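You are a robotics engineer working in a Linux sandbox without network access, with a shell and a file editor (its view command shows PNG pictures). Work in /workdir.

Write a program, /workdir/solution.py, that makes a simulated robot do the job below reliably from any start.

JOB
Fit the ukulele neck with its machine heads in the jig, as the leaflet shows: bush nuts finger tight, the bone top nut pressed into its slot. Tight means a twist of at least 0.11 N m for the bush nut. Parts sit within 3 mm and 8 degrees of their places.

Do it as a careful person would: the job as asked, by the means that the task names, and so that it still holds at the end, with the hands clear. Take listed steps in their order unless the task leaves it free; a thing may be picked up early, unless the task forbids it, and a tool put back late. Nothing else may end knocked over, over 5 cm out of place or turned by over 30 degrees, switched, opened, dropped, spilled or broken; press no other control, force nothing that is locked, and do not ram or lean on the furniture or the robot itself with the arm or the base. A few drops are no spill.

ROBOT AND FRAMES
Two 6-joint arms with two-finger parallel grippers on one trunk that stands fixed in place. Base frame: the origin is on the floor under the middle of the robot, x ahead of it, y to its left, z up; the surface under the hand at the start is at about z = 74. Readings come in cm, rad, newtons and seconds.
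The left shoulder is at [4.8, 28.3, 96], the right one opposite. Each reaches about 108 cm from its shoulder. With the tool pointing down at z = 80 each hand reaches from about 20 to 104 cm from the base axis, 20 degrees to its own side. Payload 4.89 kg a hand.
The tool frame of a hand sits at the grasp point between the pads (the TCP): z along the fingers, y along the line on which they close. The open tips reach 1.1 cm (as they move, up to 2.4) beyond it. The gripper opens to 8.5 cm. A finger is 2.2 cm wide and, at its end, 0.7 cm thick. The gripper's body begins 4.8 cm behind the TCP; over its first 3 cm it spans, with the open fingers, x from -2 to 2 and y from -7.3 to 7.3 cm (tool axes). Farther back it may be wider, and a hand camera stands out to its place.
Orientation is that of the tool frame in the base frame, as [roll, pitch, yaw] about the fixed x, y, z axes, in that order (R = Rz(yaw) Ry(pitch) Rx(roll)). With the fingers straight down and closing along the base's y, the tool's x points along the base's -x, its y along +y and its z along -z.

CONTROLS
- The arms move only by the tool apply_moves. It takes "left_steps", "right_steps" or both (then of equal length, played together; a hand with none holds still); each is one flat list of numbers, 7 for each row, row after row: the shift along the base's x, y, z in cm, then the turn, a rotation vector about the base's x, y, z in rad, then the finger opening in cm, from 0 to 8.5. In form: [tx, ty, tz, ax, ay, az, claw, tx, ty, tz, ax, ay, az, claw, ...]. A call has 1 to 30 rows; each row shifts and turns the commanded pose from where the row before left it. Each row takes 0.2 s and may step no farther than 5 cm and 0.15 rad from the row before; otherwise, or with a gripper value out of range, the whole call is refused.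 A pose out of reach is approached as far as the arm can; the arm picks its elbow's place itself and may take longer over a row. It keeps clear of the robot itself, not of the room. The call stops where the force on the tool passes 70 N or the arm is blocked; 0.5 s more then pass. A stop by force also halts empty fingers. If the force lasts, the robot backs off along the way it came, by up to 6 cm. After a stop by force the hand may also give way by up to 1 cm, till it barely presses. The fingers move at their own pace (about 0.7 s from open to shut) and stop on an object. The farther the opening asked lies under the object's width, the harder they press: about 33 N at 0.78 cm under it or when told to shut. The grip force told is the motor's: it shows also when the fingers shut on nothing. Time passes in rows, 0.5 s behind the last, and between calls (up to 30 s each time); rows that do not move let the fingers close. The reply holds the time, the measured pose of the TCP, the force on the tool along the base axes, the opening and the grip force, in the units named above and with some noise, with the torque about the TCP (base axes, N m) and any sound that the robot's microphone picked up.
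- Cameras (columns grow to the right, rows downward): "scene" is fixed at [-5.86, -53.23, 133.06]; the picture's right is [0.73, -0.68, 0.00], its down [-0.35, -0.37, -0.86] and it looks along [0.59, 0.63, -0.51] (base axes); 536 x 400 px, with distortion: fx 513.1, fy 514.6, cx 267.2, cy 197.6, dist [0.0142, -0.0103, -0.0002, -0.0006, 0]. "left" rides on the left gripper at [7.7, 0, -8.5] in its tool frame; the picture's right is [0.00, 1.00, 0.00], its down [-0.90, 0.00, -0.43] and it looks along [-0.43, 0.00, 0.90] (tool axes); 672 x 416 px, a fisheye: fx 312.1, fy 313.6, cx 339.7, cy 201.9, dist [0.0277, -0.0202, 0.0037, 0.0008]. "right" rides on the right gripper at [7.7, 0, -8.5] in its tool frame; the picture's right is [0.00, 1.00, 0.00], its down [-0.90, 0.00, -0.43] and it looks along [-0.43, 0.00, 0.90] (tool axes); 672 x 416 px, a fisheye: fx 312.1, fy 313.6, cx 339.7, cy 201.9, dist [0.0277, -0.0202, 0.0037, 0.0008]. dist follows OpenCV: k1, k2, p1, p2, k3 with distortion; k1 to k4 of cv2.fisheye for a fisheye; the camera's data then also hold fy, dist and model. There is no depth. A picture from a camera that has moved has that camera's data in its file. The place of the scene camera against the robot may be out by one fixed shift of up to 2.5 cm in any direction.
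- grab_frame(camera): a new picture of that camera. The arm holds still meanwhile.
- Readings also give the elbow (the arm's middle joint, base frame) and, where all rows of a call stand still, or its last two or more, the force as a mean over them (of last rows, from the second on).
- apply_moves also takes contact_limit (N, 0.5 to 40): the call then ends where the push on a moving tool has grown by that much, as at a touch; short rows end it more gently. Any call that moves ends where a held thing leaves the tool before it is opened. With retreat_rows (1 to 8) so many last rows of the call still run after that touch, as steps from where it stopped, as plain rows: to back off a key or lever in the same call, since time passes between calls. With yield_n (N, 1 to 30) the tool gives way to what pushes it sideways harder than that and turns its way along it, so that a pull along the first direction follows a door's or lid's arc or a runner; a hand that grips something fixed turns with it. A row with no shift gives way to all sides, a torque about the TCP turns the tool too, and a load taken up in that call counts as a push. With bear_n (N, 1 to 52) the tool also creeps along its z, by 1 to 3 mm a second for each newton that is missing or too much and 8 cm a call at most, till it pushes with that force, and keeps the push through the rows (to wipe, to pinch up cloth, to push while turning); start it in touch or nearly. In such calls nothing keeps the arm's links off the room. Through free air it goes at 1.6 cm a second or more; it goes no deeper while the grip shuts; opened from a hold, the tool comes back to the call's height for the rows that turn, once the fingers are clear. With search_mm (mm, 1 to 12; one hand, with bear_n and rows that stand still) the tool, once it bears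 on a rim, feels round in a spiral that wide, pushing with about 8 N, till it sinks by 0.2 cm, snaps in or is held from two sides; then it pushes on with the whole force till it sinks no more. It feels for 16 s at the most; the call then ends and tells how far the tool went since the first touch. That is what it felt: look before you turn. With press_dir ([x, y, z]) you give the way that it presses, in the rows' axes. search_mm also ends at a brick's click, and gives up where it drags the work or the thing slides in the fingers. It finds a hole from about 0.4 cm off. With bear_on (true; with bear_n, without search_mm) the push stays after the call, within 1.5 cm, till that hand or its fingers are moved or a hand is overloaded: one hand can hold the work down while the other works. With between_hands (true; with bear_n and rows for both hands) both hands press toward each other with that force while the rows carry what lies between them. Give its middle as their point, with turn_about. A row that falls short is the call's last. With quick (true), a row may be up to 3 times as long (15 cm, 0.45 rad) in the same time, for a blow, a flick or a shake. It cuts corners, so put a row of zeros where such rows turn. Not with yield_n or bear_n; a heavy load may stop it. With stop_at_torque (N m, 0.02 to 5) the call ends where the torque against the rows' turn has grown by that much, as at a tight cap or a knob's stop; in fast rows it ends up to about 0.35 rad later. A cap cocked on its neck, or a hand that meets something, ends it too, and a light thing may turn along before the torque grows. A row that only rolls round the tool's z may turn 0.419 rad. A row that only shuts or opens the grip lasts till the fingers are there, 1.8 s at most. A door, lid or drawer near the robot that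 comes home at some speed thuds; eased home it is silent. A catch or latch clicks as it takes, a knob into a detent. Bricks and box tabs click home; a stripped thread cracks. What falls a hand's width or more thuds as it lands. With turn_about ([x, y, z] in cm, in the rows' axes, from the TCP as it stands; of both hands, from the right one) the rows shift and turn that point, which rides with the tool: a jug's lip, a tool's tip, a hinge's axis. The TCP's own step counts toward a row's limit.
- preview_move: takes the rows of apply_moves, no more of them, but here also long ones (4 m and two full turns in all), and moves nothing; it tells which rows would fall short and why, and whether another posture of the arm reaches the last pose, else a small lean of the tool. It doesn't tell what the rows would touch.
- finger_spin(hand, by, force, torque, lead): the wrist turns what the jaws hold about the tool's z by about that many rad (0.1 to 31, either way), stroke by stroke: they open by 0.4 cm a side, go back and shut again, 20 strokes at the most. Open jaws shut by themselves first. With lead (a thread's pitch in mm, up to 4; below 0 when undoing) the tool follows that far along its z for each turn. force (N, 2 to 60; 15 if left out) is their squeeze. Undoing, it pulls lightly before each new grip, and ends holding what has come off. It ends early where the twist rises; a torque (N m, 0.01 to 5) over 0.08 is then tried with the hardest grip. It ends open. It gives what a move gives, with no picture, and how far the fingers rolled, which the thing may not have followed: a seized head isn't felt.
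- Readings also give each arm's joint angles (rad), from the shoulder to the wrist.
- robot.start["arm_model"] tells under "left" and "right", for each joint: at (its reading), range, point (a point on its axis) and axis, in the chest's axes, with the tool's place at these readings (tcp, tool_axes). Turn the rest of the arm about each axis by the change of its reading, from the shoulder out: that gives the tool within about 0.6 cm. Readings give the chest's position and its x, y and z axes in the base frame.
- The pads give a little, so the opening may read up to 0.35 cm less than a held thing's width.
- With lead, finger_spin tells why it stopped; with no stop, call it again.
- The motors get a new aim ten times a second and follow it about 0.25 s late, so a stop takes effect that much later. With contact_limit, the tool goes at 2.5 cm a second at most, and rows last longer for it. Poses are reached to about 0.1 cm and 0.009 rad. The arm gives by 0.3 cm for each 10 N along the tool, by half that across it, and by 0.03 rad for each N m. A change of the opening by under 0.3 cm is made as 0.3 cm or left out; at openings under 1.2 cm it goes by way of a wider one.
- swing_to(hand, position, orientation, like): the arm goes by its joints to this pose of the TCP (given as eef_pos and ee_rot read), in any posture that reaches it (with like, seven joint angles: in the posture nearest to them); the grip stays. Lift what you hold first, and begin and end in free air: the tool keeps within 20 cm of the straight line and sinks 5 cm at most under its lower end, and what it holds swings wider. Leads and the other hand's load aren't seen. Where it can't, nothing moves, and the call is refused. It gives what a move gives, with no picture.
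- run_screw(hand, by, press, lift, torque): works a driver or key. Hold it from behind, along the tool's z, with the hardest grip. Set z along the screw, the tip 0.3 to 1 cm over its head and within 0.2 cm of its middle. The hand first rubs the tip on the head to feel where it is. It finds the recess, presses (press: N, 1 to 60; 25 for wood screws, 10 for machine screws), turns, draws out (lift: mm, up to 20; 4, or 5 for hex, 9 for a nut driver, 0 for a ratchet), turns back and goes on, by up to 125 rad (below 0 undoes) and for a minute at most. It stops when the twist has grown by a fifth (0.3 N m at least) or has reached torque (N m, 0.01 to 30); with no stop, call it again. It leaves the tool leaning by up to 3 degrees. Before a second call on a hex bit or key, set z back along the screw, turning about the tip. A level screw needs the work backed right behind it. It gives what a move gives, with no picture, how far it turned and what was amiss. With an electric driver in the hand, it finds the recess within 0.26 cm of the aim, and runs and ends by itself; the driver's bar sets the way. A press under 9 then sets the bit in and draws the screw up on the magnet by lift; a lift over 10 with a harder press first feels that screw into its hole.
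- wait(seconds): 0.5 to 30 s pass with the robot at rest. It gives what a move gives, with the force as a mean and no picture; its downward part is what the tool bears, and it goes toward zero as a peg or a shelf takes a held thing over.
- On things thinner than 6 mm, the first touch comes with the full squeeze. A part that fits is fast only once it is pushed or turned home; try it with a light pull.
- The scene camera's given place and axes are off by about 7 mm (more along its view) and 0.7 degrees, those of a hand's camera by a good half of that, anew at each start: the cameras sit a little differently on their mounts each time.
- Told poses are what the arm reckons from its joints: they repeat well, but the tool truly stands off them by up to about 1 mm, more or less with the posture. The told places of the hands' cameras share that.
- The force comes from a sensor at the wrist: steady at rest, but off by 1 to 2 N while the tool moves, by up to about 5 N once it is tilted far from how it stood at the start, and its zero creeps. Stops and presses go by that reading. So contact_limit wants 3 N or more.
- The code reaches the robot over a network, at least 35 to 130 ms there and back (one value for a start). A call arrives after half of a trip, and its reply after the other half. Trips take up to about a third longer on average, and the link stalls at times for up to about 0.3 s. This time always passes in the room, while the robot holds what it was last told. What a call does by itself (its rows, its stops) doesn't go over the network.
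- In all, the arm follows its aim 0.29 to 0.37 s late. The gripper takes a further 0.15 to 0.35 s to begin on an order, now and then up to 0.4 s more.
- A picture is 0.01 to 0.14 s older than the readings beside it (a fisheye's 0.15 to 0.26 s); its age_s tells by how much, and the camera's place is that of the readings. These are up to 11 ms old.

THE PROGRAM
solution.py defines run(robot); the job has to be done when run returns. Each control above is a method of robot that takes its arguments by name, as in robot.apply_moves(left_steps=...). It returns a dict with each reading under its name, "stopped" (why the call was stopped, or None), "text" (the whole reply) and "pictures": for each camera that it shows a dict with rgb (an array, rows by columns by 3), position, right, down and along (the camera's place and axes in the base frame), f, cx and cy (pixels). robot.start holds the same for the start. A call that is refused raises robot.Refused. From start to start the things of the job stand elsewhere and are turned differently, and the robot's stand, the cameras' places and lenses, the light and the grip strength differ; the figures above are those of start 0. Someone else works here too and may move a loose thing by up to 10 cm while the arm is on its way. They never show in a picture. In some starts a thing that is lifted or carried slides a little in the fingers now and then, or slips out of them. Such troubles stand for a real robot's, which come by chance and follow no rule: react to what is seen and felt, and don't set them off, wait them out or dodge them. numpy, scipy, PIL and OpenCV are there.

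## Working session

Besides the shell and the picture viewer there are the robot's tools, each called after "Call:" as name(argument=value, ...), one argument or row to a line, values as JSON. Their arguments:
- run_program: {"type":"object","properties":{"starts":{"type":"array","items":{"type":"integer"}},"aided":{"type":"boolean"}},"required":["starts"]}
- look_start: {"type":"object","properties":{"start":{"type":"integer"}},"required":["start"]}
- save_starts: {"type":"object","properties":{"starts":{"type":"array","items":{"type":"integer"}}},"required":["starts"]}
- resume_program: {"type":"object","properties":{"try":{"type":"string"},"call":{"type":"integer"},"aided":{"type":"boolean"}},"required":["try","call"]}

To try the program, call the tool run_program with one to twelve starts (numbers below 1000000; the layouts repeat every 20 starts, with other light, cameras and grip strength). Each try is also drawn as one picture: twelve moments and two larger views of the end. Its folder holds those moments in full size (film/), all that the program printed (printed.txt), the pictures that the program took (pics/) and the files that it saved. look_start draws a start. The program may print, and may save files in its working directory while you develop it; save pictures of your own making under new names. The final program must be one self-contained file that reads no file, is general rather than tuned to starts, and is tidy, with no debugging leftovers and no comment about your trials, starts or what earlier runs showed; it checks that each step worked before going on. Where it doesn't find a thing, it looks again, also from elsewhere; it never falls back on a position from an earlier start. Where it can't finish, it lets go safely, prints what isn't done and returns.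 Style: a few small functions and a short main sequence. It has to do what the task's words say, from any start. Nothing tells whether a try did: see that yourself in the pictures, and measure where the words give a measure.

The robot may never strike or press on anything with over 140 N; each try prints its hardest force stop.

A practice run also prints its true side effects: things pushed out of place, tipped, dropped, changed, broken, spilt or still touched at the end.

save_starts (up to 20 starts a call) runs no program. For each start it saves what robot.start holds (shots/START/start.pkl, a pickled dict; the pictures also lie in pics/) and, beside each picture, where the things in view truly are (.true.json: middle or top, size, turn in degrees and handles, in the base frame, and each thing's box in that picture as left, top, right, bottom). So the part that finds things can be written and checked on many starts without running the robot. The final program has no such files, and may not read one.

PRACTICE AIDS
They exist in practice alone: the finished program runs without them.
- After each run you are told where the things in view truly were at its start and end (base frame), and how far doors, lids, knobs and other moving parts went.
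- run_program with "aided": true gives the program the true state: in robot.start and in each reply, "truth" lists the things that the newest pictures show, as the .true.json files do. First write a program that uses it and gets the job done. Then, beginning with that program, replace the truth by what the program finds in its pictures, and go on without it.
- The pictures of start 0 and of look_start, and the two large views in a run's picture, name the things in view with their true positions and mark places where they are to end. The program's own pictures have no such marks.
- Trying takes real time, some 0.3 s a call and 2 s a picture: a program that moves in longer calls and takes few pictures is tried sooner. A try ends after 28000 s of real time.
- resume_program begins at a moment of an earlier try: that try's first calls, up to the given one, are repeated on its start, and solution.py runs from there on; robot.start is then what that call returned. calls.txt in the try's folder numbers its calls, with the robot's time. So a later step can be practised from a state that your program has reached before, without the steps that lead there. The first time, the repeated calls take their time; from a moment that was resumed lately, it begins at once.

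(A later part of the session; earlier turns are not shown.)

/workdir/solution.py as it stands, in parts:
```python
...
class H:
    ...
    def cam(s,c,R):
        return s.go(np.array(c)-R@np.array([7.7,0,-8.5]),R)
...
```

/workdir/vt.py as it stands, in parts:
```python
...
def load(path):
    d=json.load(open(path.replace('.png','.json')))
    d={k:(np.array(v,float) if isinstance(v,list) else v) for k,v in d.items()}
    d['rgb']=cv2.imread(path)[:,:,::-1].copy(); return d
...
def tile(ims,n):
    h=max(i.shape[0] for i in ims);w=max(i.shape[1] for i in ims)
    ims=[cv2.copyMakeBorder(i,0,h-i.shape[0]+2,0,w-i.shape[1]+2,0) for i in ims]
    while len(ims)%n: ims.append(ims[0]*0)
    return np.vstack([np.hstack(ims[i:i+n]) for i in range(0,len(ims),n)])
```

```bash
cd /workdir; grep -v -E "^(left_|chest|right_(elbow|joint))" runs/005_start0/printed.txt | cut -c1-900
```

```text
[ 45  50 105] [ 44.97  50.02 104.97] [-0.004 -0.004 -0.001] None 2.4 [0.3, -0.4, 0.1] 8.51
[64 -8 85] [63.98 -8.   84.97] [-0.004  0.003 -0.   ] None 4.7 [-0.3, 0.3, 0.3] 8.51
[64 -8 85] [64.   -8.02 85.01] [ 0.001 -0.    -0.   ] None 5.5 [-0.3, 0.3, 0.2] 8.51
[64 -8 85] [64.   -8.02 85.01] [ 0.001 -0.    -0.   ] None 6.3 [-0.2, 0.1, 0.2] 8.51
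still [64.   -8.02 85.01] [ 0.001 -0.    -0.   ] None 7.2 [-0.3, 0.1, 0.0] 8.51
still [64.   -8.02 85.01] [ 0.001 -0.    -0.   ] None 8.0 [-0.4, 0.4, 0.3] 8.51
step 0.03 [64.07 -7.93 85.01] [ 0.001 -0.    -0.   ] None 8.8 [-0.4, 0.0, 0.5] 8.51
step 0.03 [64.07 -7.93 85.02] [ 0.001 -0.    -0.   ] None 9.7 [-0.3, 0.1, 0.5] 8.51
step 0.03 [64.17 -7.89 85.02] [ 0.001 -0.    -0.   ] None 10.5 [-0.3, 0.2, 0.2] 8.51
step 0.03 [64.17 -7.89 85.02] [ 0.001 -0.    -0.   ] None 11.4 [-0.3, 0.2, 0.3] 8.51
step -0.03 [64.17 -7.89 85.02] [ 0.001 -0.    -0.   ] None 12.2 [-0.4, 0.1, 0.3] 8.51
step -0.03 [64.08 -7.93 85.01] [ 0.001 -0.    -0.   ] None 13.1 [-0.1, 0.0, -0.3] 8.51
step -0.03 [64.09 -7.93 85.01] [ 0.001 -0.    -0.   ] None 13.9 [-0.3, -0.2, -0.2] 8.51
step -0.03 [64.09 -7.93 85.01] [ 0.001 -0.    -0.   ] None 14.8 [-0.2, 0.0, -0.3] 8.51
step -0.03 [64.03 -8.04 85.05] [ 0.001 -0.    -0.   ] None 15.6 [-0.3, -0.2, -0.3] 8.51
step -0.03 [64.03 -8.04 85.04] [ 0.001 -0.    -0.   ] None 16.4 [-0.4, 0.0, -0.5] 8.51
step 0.1 [64.07 -7.95 85.02] [ 0.001 -0.    -0.   ] None 17.3 [-0.3, -0.3, 0.2] 8.51
step 0.1 [64.17 -7.86 85.05] [ 0.001 -0.    -0.   ] None 18.1 [-0.4, -0.3, 0.0] 8.51
step -0.1 [64.1  -7.93 85.04] [ 0.001 -0.    -0.   ] None 18.9 [-0.6, -0.3, -0.5] 8.51
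step -0.1 [64.01 -8.03 85.03] [ 0.001 -0.    -0.   ] None 19.8 [-0.6, -0.1, 0.2] 8.51
[64 -4 82] [63.96 -3.97 81.97] [ 0.003 -0.004  0.505] None 21.2 [0.2, 0.1, 0.2] 8.51
[64 -4 82] [63.97 -4.   81.97] [ 0.002 -0.003  0.501] None 22.2 [-0.2, 0.0, 0.0] 8.51
[64 -4 82] [64.06 -4.07 82.01] [-0.002  0.005  0.492] None 23.0 [-0.2, -0.4, 0.0] 8.51
[64 -4 82] [63.97 -3.98 82.01] [ 0.002 -0.003  0.505] None 23.9 [0.2, 0.2, 0.0] 8.51
[64 -8 82] [64.01 -7.97 82.07] [0.002 0.    0.004] None 25.3 [0.1, 0.4, 0.1] 8.51
[64 -8 82] [64.01 -7.95 82.03] [ 0.002  0.002 -0.005] None 26.2 [-0.2, -0.1, 0.2] 8.51
[64 -8 82] [64.01 -8.06 81.95] [ 0.002 -0.    -0.005] None 27.0 [-0.5, 0.2, -0.3] 8.51
[64 -8 82] [63.94 -8.   82.03] [-0.012 -0.     0.004] None 27.9 [-0.1, 0.1, -0.3] 8.51
[64.  -8.  78.3] [64.   -7.95 78.31] [0.005 0.    0.004] None 29.5 [-0.6, -0.3, 0.7] 8.51
[64.  -8.  75.5] [64.04 -7.97 76.31] [0.004 0.    0.004] stopped in row 16 (right hand): the force on the tool changed by as much as was asked; the commanded pose now lies on the row's line, as far along as the tool got 33.4 [0.1, 0.2, 0.8] 8.51
wait [64.04 -7.97 76.31] [0.005 0.    0.004] None 34.4 [-0.5, 0.1, 0.5] 8.51
[64.  -8.  78.3] [63.96 -8.01 78.26] [ 0.004  0.002 -0.006] None 36.1 [-0.6, 1.0, -0.6] 5.05
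[64.  -8.  75.5] [63.99 -8.   77.3 ] [ 0.004  0.002 -0.006] stopped in row 9 (right hand): the force on the tool changed by as much as was asked; the commanded pose now lies on the row's line, as far along as the tool got 38.5 [-1.1, 0.2, 1.0] 5.05
wait [63.99 -8.   77.31] [ 0.004  0.002 -0.006] None 39.6 [-0.7, 0.2, 0.4] 5.05
[64.  -8.  78.3] [63.97 -8.02 78.29] [-0.002 -0.005  0.004] None 41.2 [-0.1, 0.0, 0.2] 3.53
[64.  -8.  75.5] [63.98 -8.02 77.51] [-0.002 -0.005  0.004] stopped in row 8 (right hand): the force on the tool changed by as much as was asked; the commanded pose now lies on the row's line, as far along as the tool got 43.5 [-0.6, -0.5, 1.1] 3.53
wait [63.98 -8.02 77.51] [-0.002 -0.005  0.004] None 44.5 [-0.7, -0.3, 0.3] 3.53
[64.  -8.  78.3] [64.04 -7.95 78.27] [-0.002  0.007  0.004] None 46.2 [-0.9, 0.3, -0.5] 2.51
[64.  -8.  75.5] [64.07 -7.96 77.6 ] [-0.002  0.007  0.004] stopped in row 7 (right hand): the force on the tool changed by as much as was asked; the commanded pose now lies on the row's line, as far along as the tool got 48.1 [0.2, 0.1, 0.7] 2.51
wait [64.07 -7.96 77.6 ] [-0.002  0.007  0.004] None 49.2 [0.0, 0.2, 0.4] 2.51
[64.  -8.  78.3] [63.98 -8.03 78.26] [-0.002 -0.005 -0.006] None 50.8 [0.0, -0.8, -0.2] 1.65
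[64.  -8.  75.5] [63.98 -8.03 77.63] [-0.002 -0.005 -0.006] stopped in row 6 (right hand): the force on the tool changed by as much as was asked; the commanded pose now lies on the row's line, as far along as the tool got 52.8 [-0.1, -0.3, -0.4] 1.65
wait [63.98 -8.03 77.63] [-0.002 -0.005 -0.006] None 53.8 [0.0, -0.1, -0.5] 1.65
[64.  -8.  78.3] [63.98 -7.99 78.28] [0.004 0.002 0.004] None 55.5 [-0.1, -0.2, 0.3] 0.69
[64.  -8.  75.5] [63.96 -8.01 77.62] [0.004 0.002 0.004] stopped in row 7 (right hand): the force on the tool changed by as much as was asked; the commanded pose now lies on the row's line, as far along as the tool got 57.6 [-0.9, -0.1, 1.0] 0.69
wait [63.96 -8.01 77.62] [0.004 0.002 0.004] None 58.6 [-0.6, -0.2, 0.7] 0.69
[64.  -8.  78.3] [64.08 -8.01 78.26] [-0.002 -0.005 -0.006] None 60.3 [-1.3, 0.3, -0.1] 0.0
[64.  -8.  75.5] [64.09 -8.03 77.61] [-0.002 -0.004 -0.006] stopped in row 7 (right hand): the force on the tool changed by as much as was asked; the commanded pose now lies on the row's line, as far along as the tool got 62.2 [-0.7, 0.3, 0.8] 0.0
wait [64.09 -8.03 77.61] [-0.002 -0.005 -0.006] None 63.3 [-0.5, 0.2, 0.1] 0.0
time: 63.3
right_eef_pos: [64.09, -8.03, 77.61]
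right_ee_rot: [-3.14, 0.005, 3.136]
right_ft_force: [-0.5, 0.2, 0.1]
right_mean force: [-0.84, 0.28, 0.44]
right_torque: [-0.02, -0.08, 0.0]
right_grip_width: 0.0
right_gripper_force: 26.7
[64.  -8.  78.3] [63.94 -7.95 78.26] [-0.002 -0.005 -0.006] None 64.1 [-0.4, 0.5, -0.1] 0.0
[64.  -8.  75.5] [63.93 -7.95 77.59] [-0.002 -0.004 -0.006] stopped in row 4 (right hand): the force on the tool changed by as much as was asked; the commanded pose now lies on the row's line, as far along as the tool got 65.5 [-0.8, 0.9, 1.3] 0.0
time: 65.5
right_eef_pos: [63.93, -7.95, 77.59]
right_ee_rot: [-3.14, 0.004, 3.136]
right_ft_force: [-0.8, 0.9, 1.3]
right_torque: [-0.13, -0.08, 0.01]
right_grip_width: 0.0
right_gripper_force: 26.5
right joints allow a turn about the tool's z of: [2.618, -3.316]
stopped in row 4 (right hand): the force on the tool changed by as much as was asked; the commanded pose now lies on the row's line, as far along as the tool got
wait [63.93 -7.95 77.59] [-0.002 -0.004 -0.006] None 66.5 [-0.6, 0.9, 0.7] 0.0
time: 68.1
right_eef_pos: [63.93, -7.95, 77.58]
right_ee_rot: [-3.14, 0.004, 3.136]
right_ft_force: [-2.9, -0.3, 9.4]
right_mean force: [-2.81, -0.2, 9.24]
right_torque: [-0.13, 0.0, 0.02]
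right_grip_width: 0.0
right_gripper_force: 26.7
right joints allow a turn about the tool's z of: [2.618, -3.316]
[64 -8 85] [64.01 -8.02 84.5 ] [-0.002 -0.005 -0.006] None 69.2 [-0.2, 0.4, -0.4] 0.0
{'stopped': None, 'text': 'right hand would fall short: row 1 (row 1: joint 3 at its end (1 is at the shoulder); short by 14.5 cm and 0.0 rad; no clear posture reaches the last pose from here)', 'right hand would fall short': 'row 1 (row 1: joint 3 at its end (1 is at the shoulder); short by 14.5 cm and 0.0 rad; no clear posture reaches the last pose from here)', 'truth': [{'name': 'ukulele neck', 'centre': [41.0, -5.2, 76.7], 'size': [41.6, 7.0, 2.3], 'yaw': -90.0, 'tilt': 0, 'foot_top_z': [75.6, 77.9]}, {'name': 'machine head', 'centre': [60.1, 23.0, 76.3], 'size': [2.6, 5.1, 4.6], 'yaw': 54.0, 'tilt': 0, 'foot_top_z': [74.0, 78.6]}, {'name': 'bush washer', 'centre': [53.3, -7.5, 75.7], 'size': [1.8, 1.8, 0.2], 'yaw': -90.0, 'tilt': 0, 'foot_top_z': [75.6, 75.8]}, {'name': 'machine head', 'centre': [52.2, 16.6, 76.3], 'size': [2.6, 5.1, 4.6], 'yaw': -58.0, 'tilt': 0, 'foot_top_z': [74.
```

```bash
cd /workdir
python3 -c "
import pickle,numpy as np,cv2
from vt import *
from scipy.spatial.transform import Rotation as Rot
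np.set_printoptions(suppress=True,precision=3,linewidth=200)
ims=[]
for s in range(8):
    d=pickle.load(open(f'shots/{s}/start.pkl','rb'))
    for h in ('left','right'):
        p=d['pictures'][h];R=Rot.from_euler('xyz',d[h+'_ee_rot']).as_matrix()
        print(s,h,(p['position']-d[h+'_eef_pos'])@R,p['along']@R,p['right']@R,p['f'],p['fy'],p['cx'],p['cy'],p['dist'],p['rgb'].shape)
        if s<4: ims.append(cv2.resize(((p['rgb'][230:,:,::-1]/255.)**.6*255).astype(np.uint8),None,fx=1.4,fy=1.4,interpolation=cv2.INTER_CUBIC))
cv2.imwrite('v/a.png',tile(ims,2))
"
```

```text
0 left [ 7.72  -0.019 -8.49 ] [-0.429 -0.     0.903] [-0.  1.  0.] 312.1 313.6 339.7 201.9 [ 0.028 -0.02   0.004  0.001] (416, 672, 3)
0 right [ 7.77 -0.   -8.33] [-0.429  0.     0.903] [0.001 1.    0.   ] 312.1 313.6 339.7 201.9 [ 0.028 -0.02   0.004  0.001] (416, 672, 3)
1 left [ 7.747  0.002 -8.485] [-0.432  0.001  0.902] [ 0.001  1.    -0.001] 312.1 313.6 339.7 201.9 [ 0.028 -0.02   0.004  0.001] (416, 672, 3)
1 right [ 7.74   0.032 -8.37 ] [-0.431 -0.     0.902] [0.001 1.    0.   ] 312.1 313.6 339.7 201.9 [ 0.028 -0.02   0.004  0.001] (416, 672, 3)
2 left [ 7.67   0.001 -8.49 ] [-0.431 -0.003  0.903] [-0.001  1.     0.003] 312.1 313.6 339.7 201.9 [ 0.028 -0.02   0.004  0.001] (416, 672, 3)
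2 right [ 7.64  -0.049 -8.35 ] [-0.43  -0.001  0.903] [-0.001  1.     0.   ] 312.1 313.6 339.7 201.9 [ 0.028 -0.02   0.004  0.001] (416, 672, 3)
3 left [ 7.697 -0.04  -8.505] [-0.431  0.001  0.902] [ 0.001  1.    -0.001] 312.1 313.6 339.7 201.9 [ 0.028 -0.02   0.004  0.001] (416, 672, 3)
3 right [ 7.764 -0.091 -8.316] [-0.43   0.002  0.903] [ 0.001  1.    -0.002] 312.1 313.6 339.7 201.9 [ 0.028 -0.02   0.004  0.001] (416, 672, 3)
4 left [ 7.7   0.04 -8.51] [-0.432 -0.     0.902] [0.    1.    0.001] 312.1 313.6 339.7 201.9 [ 0.028 -0.02   0.004  0.001] (416, 672, 3)
4 right [ 7.68   0.072 -8.36 ] [-0.432  0.001  0.902] [ 0.002  1.    -0.001] 312.1 313.6 339.7 201.9 [ 0.028 -0.02   0.004  0.001] (416, 672, 3)
5 left [ 7.653  0.    -8.515] [-0.43   0.     0.903] [ 0.001  1.    -0.   ] 312.1 313.6 339.7 201.9 [ 0.028 -0.02   0.004  0.001] (416, 672, 3)
5 right [ 7.6   -0.019 -8.36 ] [-0.431  0.     0.902] [-0.  1. -0.] 312.1 313.6 339.7 201.9 [ 0.028 -0.02   0.004  0.001] (416, 672, 3)
6 left [ 7.71 -0.02 -8.5 ] [-0.43  -0.001  0.903] [-0.     1.     0.001] 312.1 313.6 339.7 201.9 [ 0.028 -0.02   0.004  0.001] (416, 672, 3)
6 right [ 7.72  -0.012 -8.37 ] [-0.431 -0.001  0.902] [-0.001  1.     0.   ] 312.1 313.6 339.7 201.9 [ 0.028 -0.02   0.004  0.001] (416, 672, 3)
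7 left [ 7.73 -0.03 -8.49] [-0.43  -0.     0.903] [0.001 1.    0.001] 312.1 313.6 339.7 201.9 [ 0.028 -0.02   0.004  0.001] (416, 672, 3)
7 right [ 7.76  0.02 -8.36] [-0.429 -0.002  0.903] [0.    1.    0.003] 312.1 313.6 339.7 201.9 [ 0.028 -0.02   0.004  0.001] (416, 672, 3)
```

View /workdir/v/a.png

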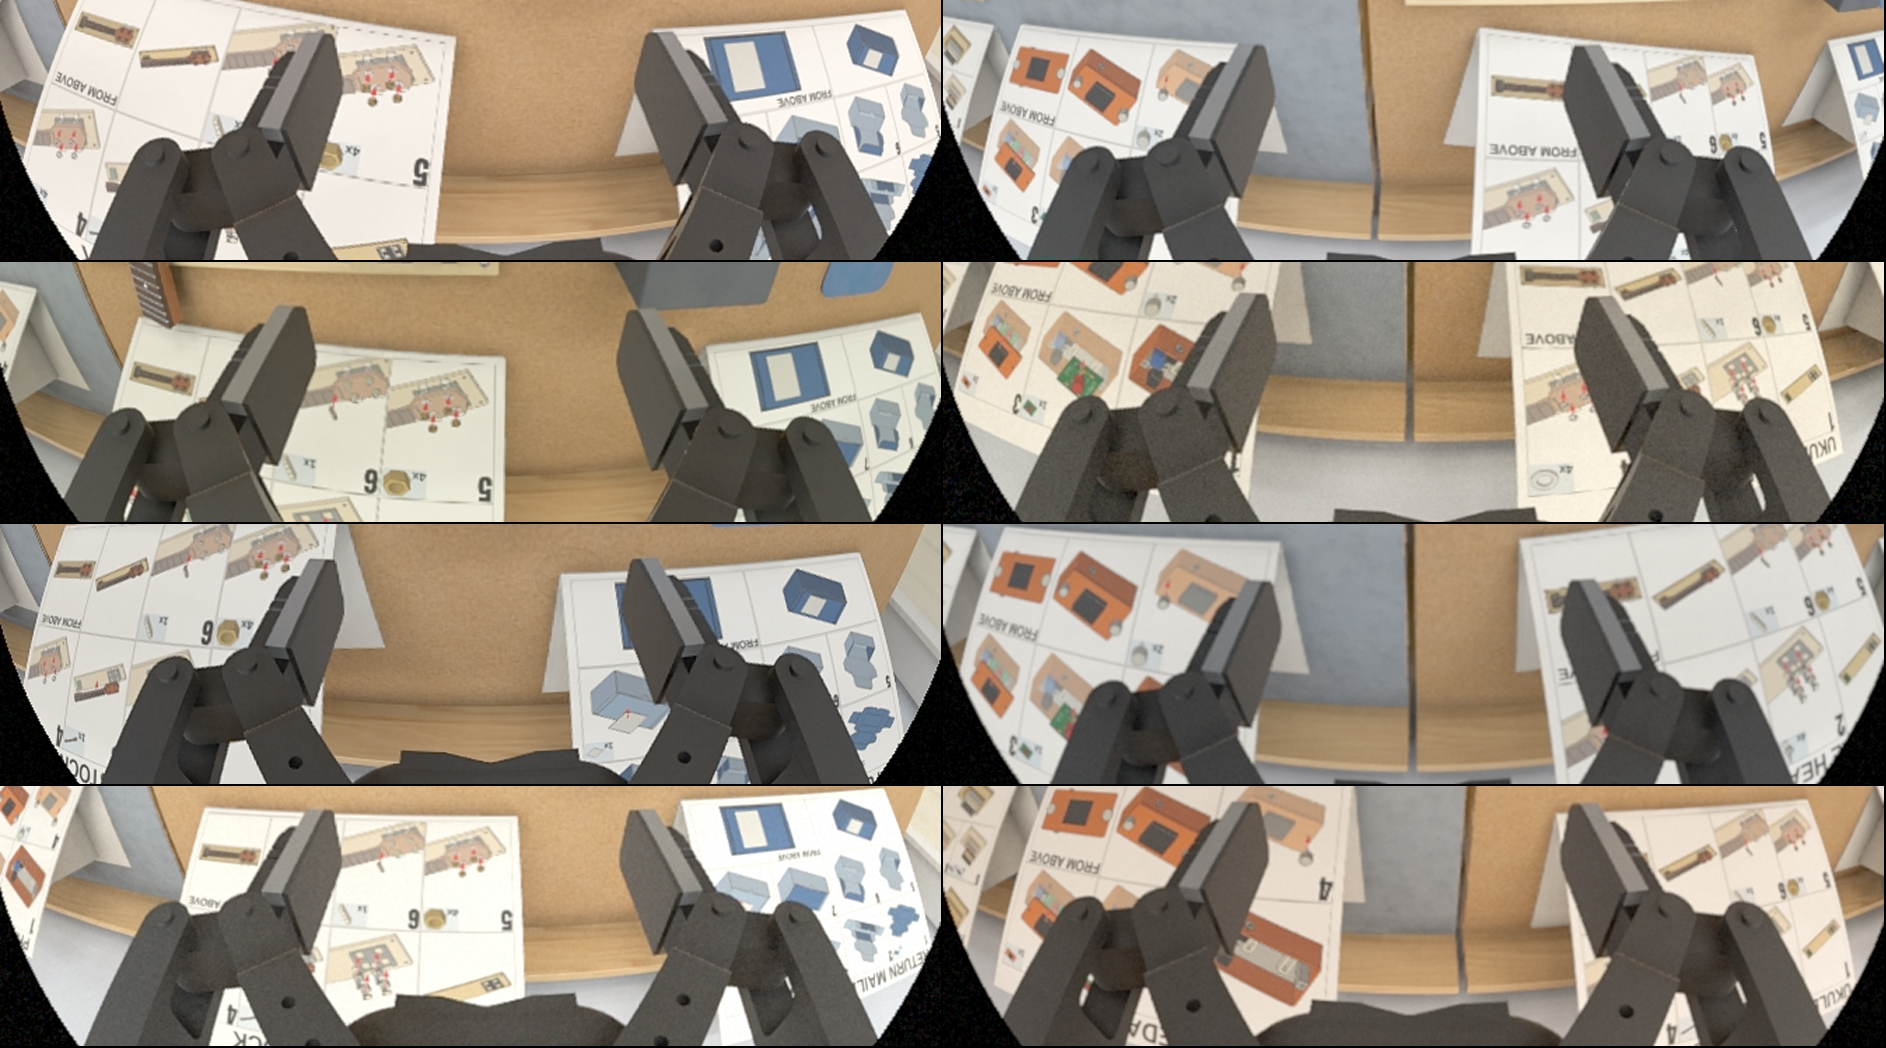

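```bash
cd /workdir; mkdir -p src; cat > src/collect.py <<'E'
import numpy as np, pickle, os, time, json
from scipy.spatial.transform import Rotation as Rot
np.set_printoptions(suppress=True,precision=3,linewidth=200)
DOWN=np.diag([-1.,1,-1])
def turn(v): return Rot.from_rotvec(v).as_matrix()
def tool(yaw=0,pitch=0): return turn([0,0,yaw])@turn([0,pitch,0])@DOWN
LOG=[]
class H:
    def __init__(s,robot,side):
        s.r=robot;s.side=side;s.take(robot.start);s.claw=8.5;s.base=np.array([6,42 if side=='left' else -42])
    def take(s,rep):
        s.p=np.array(rep[s.side+'_eef_pos']);s.R=Rot.from_euler('xyz',rep[s.side+'_ee_rot']).as_matrix();s.rep=rep
    def az(s,p): d=np.array(p[:2])-s.base;return np.arctan2(d[1],d[0])
    def yaw(s,p,R):
        a=s.az(p);return a+(np.arctan2(-R[0,1],R[1,1])-a+np.pi)%(2*np.pi)-np.pi
    def go(s,p,R=None,claw=None,step=4.5,**kw):
        R=s.R if R is None else R
        if claw is not None: s.claw=claw
        p=np.array(p,float);y0,y1=s.yaw(s.p,s.R),s.yaw(p,R)
        A=turn([0,0,-y0])@s.R;w=Rot.from_matrix(turn([0,0,-y1])@R@A.T).as_rotvec()
        n=int(max(1,np.ceil(np.linalg.norm(p-s.p)/step),np.ceil((abs(y1-y0)+np.linalg.norm(w))/.145)))
        Rs=[turn([0,0,y0+(y1-y0)*k/n])@turn(w*k/n)@A for k in range(n+1)]
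        rows=[[*((p-s.p)/n),*Rot.from_matrix(b@a.T).as_rotvec(),s.claw] for a,b in zip(Rs,Rs[1:])]
        for i in range(0,n,30):
            s.take(s.r.apply_moves(**{s.side+'_steps':[float(x) for r in rows[i:i+30] for x in r]},**kw))
        if np.linalg.norm(s.p-p)>.4 or s.rep['stopped']: print('SHORT',s.side,p,s.p,s.rep['stopped'])
    def shot(s,tag):
        g=s.r.grab_frame(camera=s.side);pic=dict(g['pictures'][s.side]);pic.update(tag=tag,side=s.side,p=s.p,R=s.R,truth=g['truth'],width=s.rep[s.side+'_grip_width'],q=s.rep[s.side+'_joint angles'])
        del pic['rgb'];LOG.append(pic)
        for t in g['truth']: TR[(t['name'],round(t['centre'][0]),round(t['centre'][1]))]=t
    def park(s): s.go(s.p*[1,1,0]+[0,0,max(95,s.p[2])]);s.go([45,s.base[1]*1.2,100],tool())
    def reach(s,p): return np.hypot(*(np.array(p[:2])-s.base))<89
TR={}
def run(robot):
    t0=time.time()
    L=H(robot,'left');R=H(robot,'right')
    R.park()
    for h,ys in ((L,(36,14)),(R,(-30,-8))):
        for x,y in ((48,ys[0]),(69,ys[0]),(69,ys[1]),(48,ys[1])):
            h.go([x,y,95],tool(0,.2));h.shot('survey')
        h.park()
    lf=[t for t in TR.values() if t['name']=='address label'][0]['centre']
    jig=np.array([lf[0]+5.25,lf[1]-24.35,75.2])
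    parts=[t for t in TR.values() if t['name'] in('machine head','bush nut','bone top nut')]+[t for t in TR.values() if t['name']=='bush washer' and (t['tilt']>3 or t['centre'][1]>lf[1]-44)]
    for h in (L,R):
        if h.reach(jig+[3,0,0]):
            h.go([*jig[:2],92]);a=h.az(jig)
            for yaw,pitch,z,d in ((-2,0,83,1),(0,0,83,1),(2,0,83,1),(1,.4,88,0),(0,-.5,81,0),(-1,.2,92,0)):
                h.go([jig[0],jig[1],z]+turn([0,0,a+yaw])@[d,0,0],tool(a+yaw,pitch));h.shot('jig')
        mine=[t for t in parts if (t['centre'][1]>jig[1]-8)==(h is L)]
        k=1
        for t in sorted(mine,key=lambda t:t['centre'][1]):
            c=np.array(t['centre']);c[2]=84
            if t['name']=='machine head': c[:2]+=1.55*np.array([np.sin(np.radians(t['yaw'])),-np.cos(np.radians(t['yaw']))])
            for yaw in (-1.6*k,0,1.6*k):
                h.go(c,tool(h.az(c)+yaw));h.shot(t['name']);LOG[-1]['thing']=t
            k=-k
        if h is R:
            t=[t for t in TR.values() if t['name']=='ukulele neck'][0];y=np.radians(t['yaw']);u=np.array([np.cos(y),np.sin(y),0])
            for s in (0,-13):
                c=np.array(t['centre'])+u*s;c[2]=88
                if not h.reach(c): continue
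                for yaw in (-1.6*k,0,1.6*k):
                    h.go(c,tool(h.az(c)+yaw));h.shot(t['name']);LOG[-1]['thing']=t
                k=-k
        h.park()
    pickle.dump((LOG,TR),open('log.pkl','wb'));print(len(LOG),'pictures',time.time()-t0)
E
cp src/collect.py solution.py
```

```text
(no output)
```

Call:
run_program(
  starts=[0,1,2,12],
  aided=true,
)

```text
start 0: the program ran to its end; ended at 180 s after 124 calls; force stops 0; side effects: none; picture: runs/006_start0/film.png
truly, at the start (base frame, cm): ukulele neck middle [41.0, -5.2, 76.7], turned -90.0 degrees; machine head middle [60.1, 23.0, 76.3], turned 54.0 degrees; bush washer middle [53.3, -7.5, 75.7], turned -90.0 degrees; machine head middle [52.2, 16.6, 76.3], turned -58.0 degrees; bush washer middle [53.3, -11.7, 75.7], turned -90.0 degrees; machine head middle [50.1, 26.0, 76.3], turned 55.0 degrees; bush washer middle [53.3, -15.9, 75.7], turned -90.0 degrees; machine head middle [49.7, 0.7, 76.3], turned -60.0 degrees; bush washer middle [53.3, -20.1, 75.7], turned -90.0 degrees; bush nut middle [34.4, -1.8, 74.4], turned -151.0 degrees; bush nut middle [35.4, 2.8, 74.4], turned -4.0 degrees; bush nut middle [48.7, 11.0, 74.4], turned -80.0 degrees; bush nut middle [52.0, -4.2, 74.9], turned -76.0 degrees; bone top nut middle [57.0, -30.0, 74.5], turned -153.0 degrees; address label middle [58.8, 34.0, 81.5], turned -90.0 degrees; label feeder middle [63.1, 34.0, 77.7], turned -90.0 degrees
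truly, at the end (base frame, cm): ukulele neck middle [41.0, -5.2, 76.7], turned -90.0 degrees; machine head middle [64.9, 21.4, 76.3], turned 57.0 degrees; bush washer middle [53.3, -7.5, 75.7], turned -90.0 degrees; machine head middle [52.2, 16.6, 76.3], turned -58.0 degrees; bush washer middle [53.3, -11.7, 75.7], turned -90.0 degrees; machine head middle [50.1, 26.0, 76.3], turned 55.0 degrees; bush washer middle [53.3, -15.9, 75.7], turned -90.0 degrees; machine head middle [49.7, 0.7, 76.3], turned -60.0 degrees; bush washer middle [53.3, -20.1, 75.7], turned -90.0 degrees; bush nut middle [34.4, -1.8, 74.4], turned -151.0 degrees; bush nut middle [35.4, 2.8, 74.4], turned -4.0 degrees; bush nut middle [48.7, 11.0, 74.4], turned -80.0 degrees; bush nut middle [52.0, -4.2, 74.9], turned -76.0 degrees; bone top nut middle [57.0, -30.0, 74.5], turned -153.0 degrees; new board middle [52.5, -50.0, 75.2], turned -90.0 degrees; blue mailer right outer wall middle [48.2, 50.2, 74.1], turned to -0.0 degrees (shut 90.0, open 0.0)
truly, parts that move: blue mailer right inner wall turns from 90 (shut) to 0 (open) degrees: -0 at the start, -0 to -0 on the way, -0 at the end; blue mailer right outer wall turns from 90 (shut) to 0 (open) degrees: -0 at the start, -0 to -0 on the way, -0 at the end; blue mailer right wall top turns from 90 (shut) to 0 (open) degrees: -0 at the start, -0 to -0 on the way, -0 at the end
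56 pictures 226.5635256767273

start 1: the program ran to its end; ended at 200 s after 130 calls; force stops 0; side effects: none; picture: runs/006_start1/film.png
truly, at the start (base frame, cm): ukulele neck middle [54.3, -13.5, 76.7], turned -7.0 degrees; machine head middle [47.8, 8.9, 76.3], turned 26.0 degrees; bush washer middle [53.3, -7.5, 75.7], turned -90.0 degrees; machine head middle [39.4, 17.8, 76.3], turned 38.0 degrees; bush washer middle [53.3, -11.7, 75.8], turned -90.0 degrees; machine head middle [62.7, 23.8, 76.3], turned -55.0 degrees; bush washer middle [53.2, -16.2, 75.7], turned -93.0 degrees; machine head middle [49.0, 18.5, 76.3], turned 30.0 degrees; bush washer middle [53.3, -20.1, 75.7], turned -90.0 degrees; bush nut middle [46.9, -0.3, 74.4], turned 164.0 degrees; bush nut middle [52.9, -30.9, 74.4], turned -162.0 degrees; bush nut middle [53.6, -1.3, 74.4], turned -118.0 degrees; bush nut middle [54.2, -24.2, 75.2], turned 1.0 degrees; bone top nut middle [41.2, -27.8, 74.5], turned 59.0 degrees; address label middle [58.8, 34.0, 81.5], turned -90.0 degrees; label feeder middle [63.1, 34.0, 77.7], turned -90.0 degrees
truly, at the end (base frame, cm): ukulele neck middle [54.3, -13.5, 76.7], turned -7.0 degrees; machine head middle [47.8, 8.9, 76.3], turned 26.0 degrees; bush washer middle [53.3, -7.5, 75.7], turned -90.0 degrees; machine head middle [39.4, 17.8, 76.3], turned 38.0 degrees; machine head middle [62.7, 23.8, 76.3], turned -55.0 degrees; bush washer middle [53.2, -16.2, 75.7], turned -93.0 degrees; machine head middle [49.0, 18.5, 76.3], turned 30.0 degrees; bush washer middle [53.3, -20.1, 75.7], turned -90.0 degrees; bush nut middle [46.9, -0.3, 74.4], turned 164.0 degrees; bush nut middle [52.9, -30.9, 74.4],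 turned -162.0 degrees; bush nut middle [53.6, -1.3, 74.4], turned -118.0 degrees; bush nut middle [54.2, -24.2, 75.2], turned 1.0 degrees; bone top nut middle [41.2, -27.8, 74.5], turned 59.0 degrees; new board middle [52.5, -50.0, 75.2], turned -90.0 degrees; blue mailer right outer wall middle [48.2, 50.3, 74.1], turned to -0.0 degrees (shut 90.0, open 0.0); blue mailer right wall top middle [48.2, 47.0, 74.1], turned to -0.0 degrees (shut 90.0, open 0.0)
truly, parts that move: blue mailer right inner wall turns from 90 (shut) to 0 (open) degrees: -0 at the start, -0 to -0 on the way, -0 at the end; blue mailer right outer wall turns from 90 (shut) to 0 (open) degrees: -0 at the start, -0 to -0 on the way, -0 at the end; blue mailer right wall top turns from 90 (shut) to 0 (open) degrees: -0 at the start, -0 to -0 on the way, -0 at the end; blue mailer right front ear turns from 90 (shut) to 0 (open) degrees: -0 at the start, -0 to -0 on the way, -0 at the end
59 pictures 242.74508261680603

start 2: the program ran to its end; ended at 179 s after 124 calls; force stops 0; side effects: none; picture: runs/006_start2/film.png
truly, at the start (base frame, cm): ukulele neck middle [39.1, -2.4, 76.7], turned -86.0 degrees; machine head middle [50.0, 27.2, 76.3], turned 11.0 degrees; bush washer middle [53.3, -2.5, 75.7], turned -90.0 degrees; machine head middle [56.2, 25.4, 76.3], turned 176.0 degrees; bush washer middle [53.3, -6.7, 75.7], turned -90.0 degrees; machine head middle [49.4, 11.5, 76.3], turned 96.0 degrees; bush washer middle [53.3, -10.9, 75.7], turned -90.0 degrees; machine head middle [53.6, 5.9, 76.3], turned -102.0 degrees; bush washer middle [53.3, -15.1, 75.7], turned -90.0 degrees; bush nut middle [52.9, 34.9, 74.4], turned 61.0 degrees; bush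 nut middle [53.7, -20.4, 75.2], turned -16.0 degrees; bush nut middle [57.1, -6.3, 74.4], turned -19.0 degrees; bush nut middle [49.4, -23.8, 74.8], turned -179.0 degrees; bone top nut middle [43.9, -25.5, 74.5], turned -86.0 degrees; address label middle [58.8, 39.0, 81.5], turned -90.0 degrees; label feeder middle [63.1, 39.0, 77.7], turned -90.0 degrees
truly, at the end (base frame, cm): ukulele neck middle [39.1, -2.4, 76.7], turned -86.0 degrees; machine head middle [50.0, 27.2, 76.3], turned 11.0 degrees; bush washer middle [53.3, -2.5, 75.7], turned -90.0 degrees; machine head middle [56.2, 25.4, 76.3], turned 176.0 degrees; bush washer middle [53.3, -6.7, 75.7], turned -90.0 degrees; machine head middle [49.4, 11.5, 76.3], turned 96.0 degrees; bush washer middle [53.3, -10.9, 75.7], turned -90.0 degrees; machine head middle [53.6, 5.9, 76.3], turned -102.0 degrees; bush washer middle [53.3, -15.1, 75.7], turned -90.0 degrees; bush nut middle [52.9, 34.9, 74.4], turned 61.0 degrees; bush nut middle [53.7, -20.4, 75.2], turned -16.0 degrees; bush nut middle [57.1, -6.3, 74.4], turned -19.0 degrees; bush nut middle [49.4, -23.8, 74.8], turned -179.0 degrees; bone top nut middle [43.9, -25.5, 74.5], turned -86.0 degrees; address label middle [58.8, 39.0, 81.5], turned -90.0 degrees; blue mailer right inner wall middle [48.2, 48.9, 74.1], turned to -0.0 degrees (shut 90.0, open 0.0)
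truly, parts that move: blue mailer right inner wall turns from 90 (shut) to 0 (open) degrees: -0 at the start, -0 to -0 on the way, -0 at the end
56 pictures 223.404789686203

start 12: the program ran to its end; ended at 174 s after 117 calls; force stops 0; side effects: none; picture: runs/006_start12/film.png
truly, at the start (base frame, cm): ukulele neck middle [59.9, -7.2, 76.8], turned -160.0 degrees; machine head middle [63.3, 33.9, 76.3], turned -117.0 degrees; bush washer middle [58.3, 2.5, 75.7], turned -90.0 degrees; machine head middle [59.6, 18.5, 76.3], turned 157.0 degrees; bush washer middle [58.3, -1.7, 75.7], turned -90.0 degrees; machine head middle [48.4, 29.6, 76.3], turned 52.0 degrees; bush washer middle [58.3, -5.9, 75.7], turned -90.0 degrees; machine head middle [57.0, 11.6, 76.3], turned -71.0 degrees; bush washer middle [58.3, -10.1, 75.7], turned -90.0 degrees; bush nut middle [54.5, 2.5, 75.2], turned -90.0 degrees; bush nut middle [59.6, 6.3, 74.4], turned 7.0 degrees; bush nut middle [61.7, -6.3, 74.4], turned 63.0 degrees; bush nut middle [52.1, -17.1, 74.8], turned 45.0 degrees; bone top nut middle [61.7, -17.7, 74.3], turned 18.0 degrees; address label middle [63.8, 44.0, 81.5], turned -90.0 degrees; label feeder middle [68.1, 44.0, 77.7], turned -90.0 degrees
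truly, at the end (base frame, cm): ukulele neck middle [59.9, -7.2, 76.8], turned -160.0 degrees; machine head middle [63.3, 33.9, 76.3], turned -117.0 degrees; bush washer middle [58.3, 2.5, 75.7], turned -90.0 degrees; machine head middle [59.6, 18.5, 76.3], turned 157.0 degrees; bush washer middle [58.3, -1.7, 75.7], turned -90.0 degrees; machine head middle [48.4, 29.6, 76.3], turned 52.0 degrees; bush washer middle [58.3, -5.9, 75.7], turned -90.0 degrees; machine head middle [52.5, 14.9, 76.3], turned -69.0 degrees; bush washer middle [58.3, -10.1, 75.7], turned -90.0 degrees; bush nut middle [54.5, 2.5, 75.2], turned -90.0 degrees; bush nut middle [59.6, 6.3, 74.4], turned 7.0 degrees; bush nut middle [61.7, -6.3, 74.4], turned 63.0 degrees; bush nut middle [52.1, -17.1, 74.8], turned 45.0 degrees; bone top nut middle [61.7, -17.7, 74.3], turned 18.0 degrees; phaser pedal middle [60.0, -56.0, 78.3], turned -90.0 degrees; address label middle [63.8, 44.0, 81.5], turned -90.0 degrees
truly, parts that move: blue mailer right inner wall turns from 90 (shut) to 0 (open) degrees: -0 at the start, -0 to -0 on the way, -0 at the end
53 pictures 218.1706874370575
```

```bash
cd /workdir; ls runs; tail -n 5 runs/00[6-9]*/printed.txt
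```

```text
002_start1
003_start0
004_start0
005_start0
006_start0
006_start1
006_start12
006_start2
==> runs/006_start0/printed.txt <==
56 pictures 226.5635256767273

==> runs/006_start1/printed.txt <==
59 pictures 242.74508261680603

==> runs/006_start12/printed.txt <==
53 pictures 218.1706874370575

==> runs/006_start2/printed.txt <==
56 pictures 223.404789686203
```

```bash
cd /workdir
cat > src/v1.py <<'E'
import numpy as np, cv2, pickle, glob
from scipy.spatial.transform import Rotation as Rot
np.set_printoptions(suppress=True,precision=3,linewidth=200)
X,Y,Z=np.eye(3)
def turn(v): return Rot.from_rotvec(v).as_matrix()
def unit(v): return v/(np.linalg.norm(v,axis=-1,keepdims=True)+1e-12)
class Pose:
    def __init__(s,p=(0,0,0),R=np.eye(3)): s.p=np.array(p,float);s.R=np.array(R,float)
    def __call__(s,P): return np.asarray(P)@s.R.T+s.p
    def __mul__(s,o): return Pose(s(o.p),s.R@o.R)
    def inv(s): return Pose(-s.p@s.R,s.R.T)
    def __repr__(s): return f"<{s.p} {np.degrees(Rot.from_matrix(s.R).as_euler('xyz')).round(2)}>"
class View:
    def __init__(s,pic,cam):
        s.cam=cam;s.f=np.array([pic['f'],pic['fy']]);s.c=np.array([pic['cx'],pic['cy']]);s.k=np.array(pic['dist']);s.rgb=pic['rgb']
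        s.img=cv2.GaussianBlur(pic['rgb'].astype(np.float32),(0,0),.7)
    def project(s,P):
        q=(P-s.cam.p)@s.cam.R;r=np.hypot(q[...,0],q[...,1])+1e-9;t=np.arctan2(r,q[...,2])
        return s.c+s.f*q[...,:2]*(t*np.polyval([*s.k[::-1],1],t*t)/r)[...,None]
    def sample(s,uv):
        uv=uv.astype(np.float32);return cv2.remap(s.img,uv[...,0],uv[...,1],cv2.INTER_CUBIC)
def line(a,b,n1,n2,gap=.15,smooth=0):
    a,b=np.array(a,float),np.array(b,float);n=max(1,round(np.linalg.norm(b-a)/gap))
    return np.array([[*(a+(b-a)*(k+.5)/n),*unit(b-a),*n1,*n2,smooth] for k in range(n)])
def match(v,P,T,reach):
    uv=v.project(P);t=unit(v.project(P+.01*T)-uv);n=t[:,::-1]*[1,-1]
    o=np.arange(-reach-1,reach+1.01,.5)
    prof=sum(v.sample(uv[:,None]+o[:,None]*n[:,None]+k*t[:,None]) for k in(-1,0,1))/3
    g=np.linalg.norm(prof[:,2:]-prof[:,:-2],axis=-1);o=o[1:-1]
    peak=(g[:,1:-1]>=g[:,2:])&(g[:,1:-1]>=g[:,:-2])
    sc=peak*np.sqrt(g[:,1:-1])*np.exp(-.5*(o[1:-1]/reach)**2)
    i=sc.argmax(1)+1;j=np.arange(len(i));a,b,c=g[j,i-1],g[j,i],g[j,i+1]
    off=o[i]+.25*np.clip((c-a)/(2*b-a-c+1e-6),-1,1)
    return uv,n,off,b*(sc.max(1)>0)
def loadrun(d):
    LOG,TR=pickle.load(open(d+'/log.pkl','rb'))
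    fs=sorted(f for f in glob.glob(d+'/pics/*.png') if '/000_' not in f)
    assert len(fs)==len(LOG)
    for f,p in zip(fs,LOG): p['file']=f;p['tool']=Pose(p['p'],p['R']);p['told']=Pose(p['position'],Rot.from_matrix(np.array([p['right'],p['down'],p['along']]).T).as_matrix())
    return LOG,TR
def rgb(p):
    if 'rgb' not in p: p['rgb']=cv2.imread(p['file'])[:,:,::-1].copy()
    return p
E
cat > src/cal1.py <<'E'
import sys;sys.path.insert(0,'src')
from v1 import *
from scipy.optimize import least_squares
# jig frame: x along the neck towards the heel, origin on the board between the pockets
D0=np.array([2.6,2.1,1.12,1.12,.4,.7,5.1,4.0,.07])  # px,py,half x,half y,low,high,outer x,outer y,flare
def jig(D,eye):
    px,py,hx,hy,lo,hi,ox,oy,fl=D;E=[]
    def wall(a,b,n,h,shift=0):
        a,b,n=np.array([*a,0.]),np.array([*b,0.]),np.array([*n,0.])
        up=(eye-(a+b)/2)@n<0
        return [(a+(b-a)*k+up*h*Z,unit(b-a)) for k in np.linspace(.12,.88,9)]
    for sx in(-1,1):
        for sy in(-1,1):
            cx,cy=sx*px,sy*py
            for s in(-1,1):
                E+=wall((cx+s*hx,cy-hy),(cx+s*hx,cy+hy),(-s,0),lo)
                E+=wall((cx-hx,cy+s*hy),(cx+hx,cy+s*hy),(0,-s),lo)
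            E+=wall((cx-hx,sy*oy),(cx+hx,sy*oy),(0,sy),lo)
            E+=wall((sx*ox,0),(sx*ox,sy*oy),(sx,0),hi)
            E+=wall((0,sy*oy),(sx*1.3,sy*oy),(0,sy),hi)
    return np.array([e[0] for e in E]),np.array([e[1] for e in E])
def bundle(d,side,free=True,D0=D0):
    LOG,TR=loadrun(d);pics=[rgb(p) for p in LOG if p['tag']=='jig' and p['side']==side]
    if not pics: return None
    M=[p['tool'].inv()*p['told'] for p in LOG if p['side']==side];M0=Pose(np.mean([m.p for m in M],0),Rot.from_matrix([m.R for m in M]).mean().as_matrix())
    if free: print(d,side,'told mount',M0,'sd',np.std([m.p for m in M],0))
    lf=[t for t in TR.values() if t['name']=='address label'][0]['centre']
    J0=Pose([lf[0]+5.25,lf[1]-24.35,75.2],turn(-np.pi/2*Z))
    V=[View(p,None) for p in pics];x=np.zeros(12+9)
    def st(x):
        M=Pose(M0.p+x[:3],turn(x[3:6])@M0.R);J=Pose(J0.p+x[6:9],turn(x[9:12])@J0.R)
        for v,p in zip(V,pics): v.cam=p['tool']*M
        return M,J,D0+x[12:]
    for reach in(14,10,6,4,3,2,2):
        M,J,D=st(x);ms=[]
        for v in V:
            eye=J.inv()(v.cam.p);P,T=jig(D,eye);uv,n,off,g=match(v,J(P),T@J.R.T,reach);ms.append((eye,uv+off[:,None]*n,n,g>12))
        def res(x,raw=False):
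            M,J,D=st(x);r=[(((v.project(J(jig(D,e)[0]))-q)*n).sum(1))[ok] for v,(e,q,n,ok) in zip(V,ms)]
            if raw: return r
            return np.concatenate(r+[x[12:]*(1 if reach<5 and free else 1000),x[:12]*.3])
        x=least_squares(res,x,loss='soft_l1',f_scale=reach/8,max_nfev=8).x
    M,J,D=st(x)
    if free: print('  mount',M,'\n  jig',J,'\n  D',D,'mad',[round(np.median(abs(r)),2) for r in res(x,True)])
    return M,J,D
if __name__=='__main__':
    out={}
    for d in sorted(glob.glob('runs/006_*')):
        for side in('left','right'): out[d,side]=bundle(d,side)
    pickle.dump(out,open('v/cal.pkl','wb'))
E
time python3 src/cal1.py
```

```text
runs/006_start0 left told mount <[ 7.69  -0.013 -8.507] [-25.47  -0.03  89.96]> sd [0.027 0.026 0.021]
  mount <[ 7.628 -0.431 -8.309] [-26.03   0.28  89.84]> 
  jig <[63.99   9.606 75.178] [ -0.02   0.03 -90.07]> 
  D [2.618 2.109 1.119 1.141 0.335 0.697 5.031 4.018 0.07 ] mad [np.float64(0.25), np.float64(0.24), np.float64(0.38), np.float64(0.14), np.float64(0.12), np.float64(0.19)]
runs/006_start0 right told mount <[ 7.698  0.008 -8.344] [-25.47  -0.    89.96]> sd [0.051 0.062 0.024]
  mount <[ 8.122 -0.139 -8.251] [-25.93   0.64  89.99]> 
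  jig <[64.     9.592 75.006] [ -0.1    0.21 -90.28]> 
  D [2.651 2.134 1.141 1.154 0.324 0.703 5.082 4.066 0.07 ] mad [np.float64(0.17), np.float64(0.28), np.float64(0.22), np.float64(0.24), np.float64(0.21), np.float64(0.14)]
runs/006_start1 left told mount <[ 7.701 -0.013 -8.518] [-25.51   0.03  89.99]> sd [0.023 0.03  0.031]
  mount <[ 7.651  0.195 -7.836] [-25.5    0.23  89.84]> 
  jig <[63.939  9.605 75.132] [  0.26   0.08 -90.29]> 
  D [2.613 2.106 1.117 1.14  0.338 0.697 5.017 4.01  0.07 ] mad [np.float64(0.3), np.float64(0.14), np.float64(0.2), np.float64(0.19), np.float64(0.14), np.float64(0.22)]
runs/006_start1 right told mount <[ 7.697  0.025 -8.351] [-25.52   0.    90.  ]> sd [0.053 0.054 0.027]
  mount <[ 7.443 -0.484 -7.877] [-25.87   0.69  89.32]> 
  jig <[64.04   9.609 75.106] [ -0.28   0.08 -90.32]> 
  D [2.599 2.085 1.106 1.133 0.342 0.682 4.97  3.968 0.07 ] mad [np.float64(0.2), np.float64(0.18), np.float64(0.21), np.float64(0.17), np.float64(0.25), np.float64(0.16)]
runs/006_start12 left told mount <[ 7.687 -0.01  -8.518] [-25.46  -0.06  90.04]> sd [0.027 0.027 0.02 ]
  mount <[ 8.053  0.142 -8.468] [-25.52   0.46  90.61]> 
  jig <[69.033 19.594 75.182] [  0.07   0.16 -90.21]> 
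  D [2.624 2.112 1.13  1.144 0.332 0.687 5.036 4.024 0.07 ] mad [np.float64(0.16), np.float64(0.16), np.float64(0.18), np.float64(0.14), np.float64(0.15), np.float64(0.15)]
runs/006_start2 left told mount <[ 7.676  0.001 -8.504] [-25.5   -0.04  90.02]> sd [0.023 0.029 0.024]
  mount <[ 8.194 -0.269 -9.07 ] [-26.02   0.29  90.12]> 
  jig <[64.017 14.541 75.153] [  0.29   0.05 -90.38]> 
  D [2.653 2.137 1.142 1.156 0.35  0.721 5.095 4.071 0.07 ] mad [np.float64(0.18), np.float64(0.15), np.float64(0.24), np.float64(0.23), np.float64(0.15), np.float64(0.33)]
runs/006_start2 right told mount <[ 7.675 -0.024 -8.36 ] [-25.49  -0.03  90.01]> sd [0.063 0.043 0.022]
  mount <[ 8.538 -0.23  -8.131] [-25.99   0.8   90.24]> 
  jig <[64.027 14.517 75.11 ] [ -0.53   0.25 -90.29]> 
  D [2.594 2.086 1.108 1.133 0.306 0.662 4.962 3.968 0.07 ] mad [np.float64(0.22), np.float64(0.18), np.float64(0.37), np.float64(0.17), np.float64(0.28), np.float64(0.18)]
real	1m16.004s
user	1m36.549s
sys	0m0.158s
```

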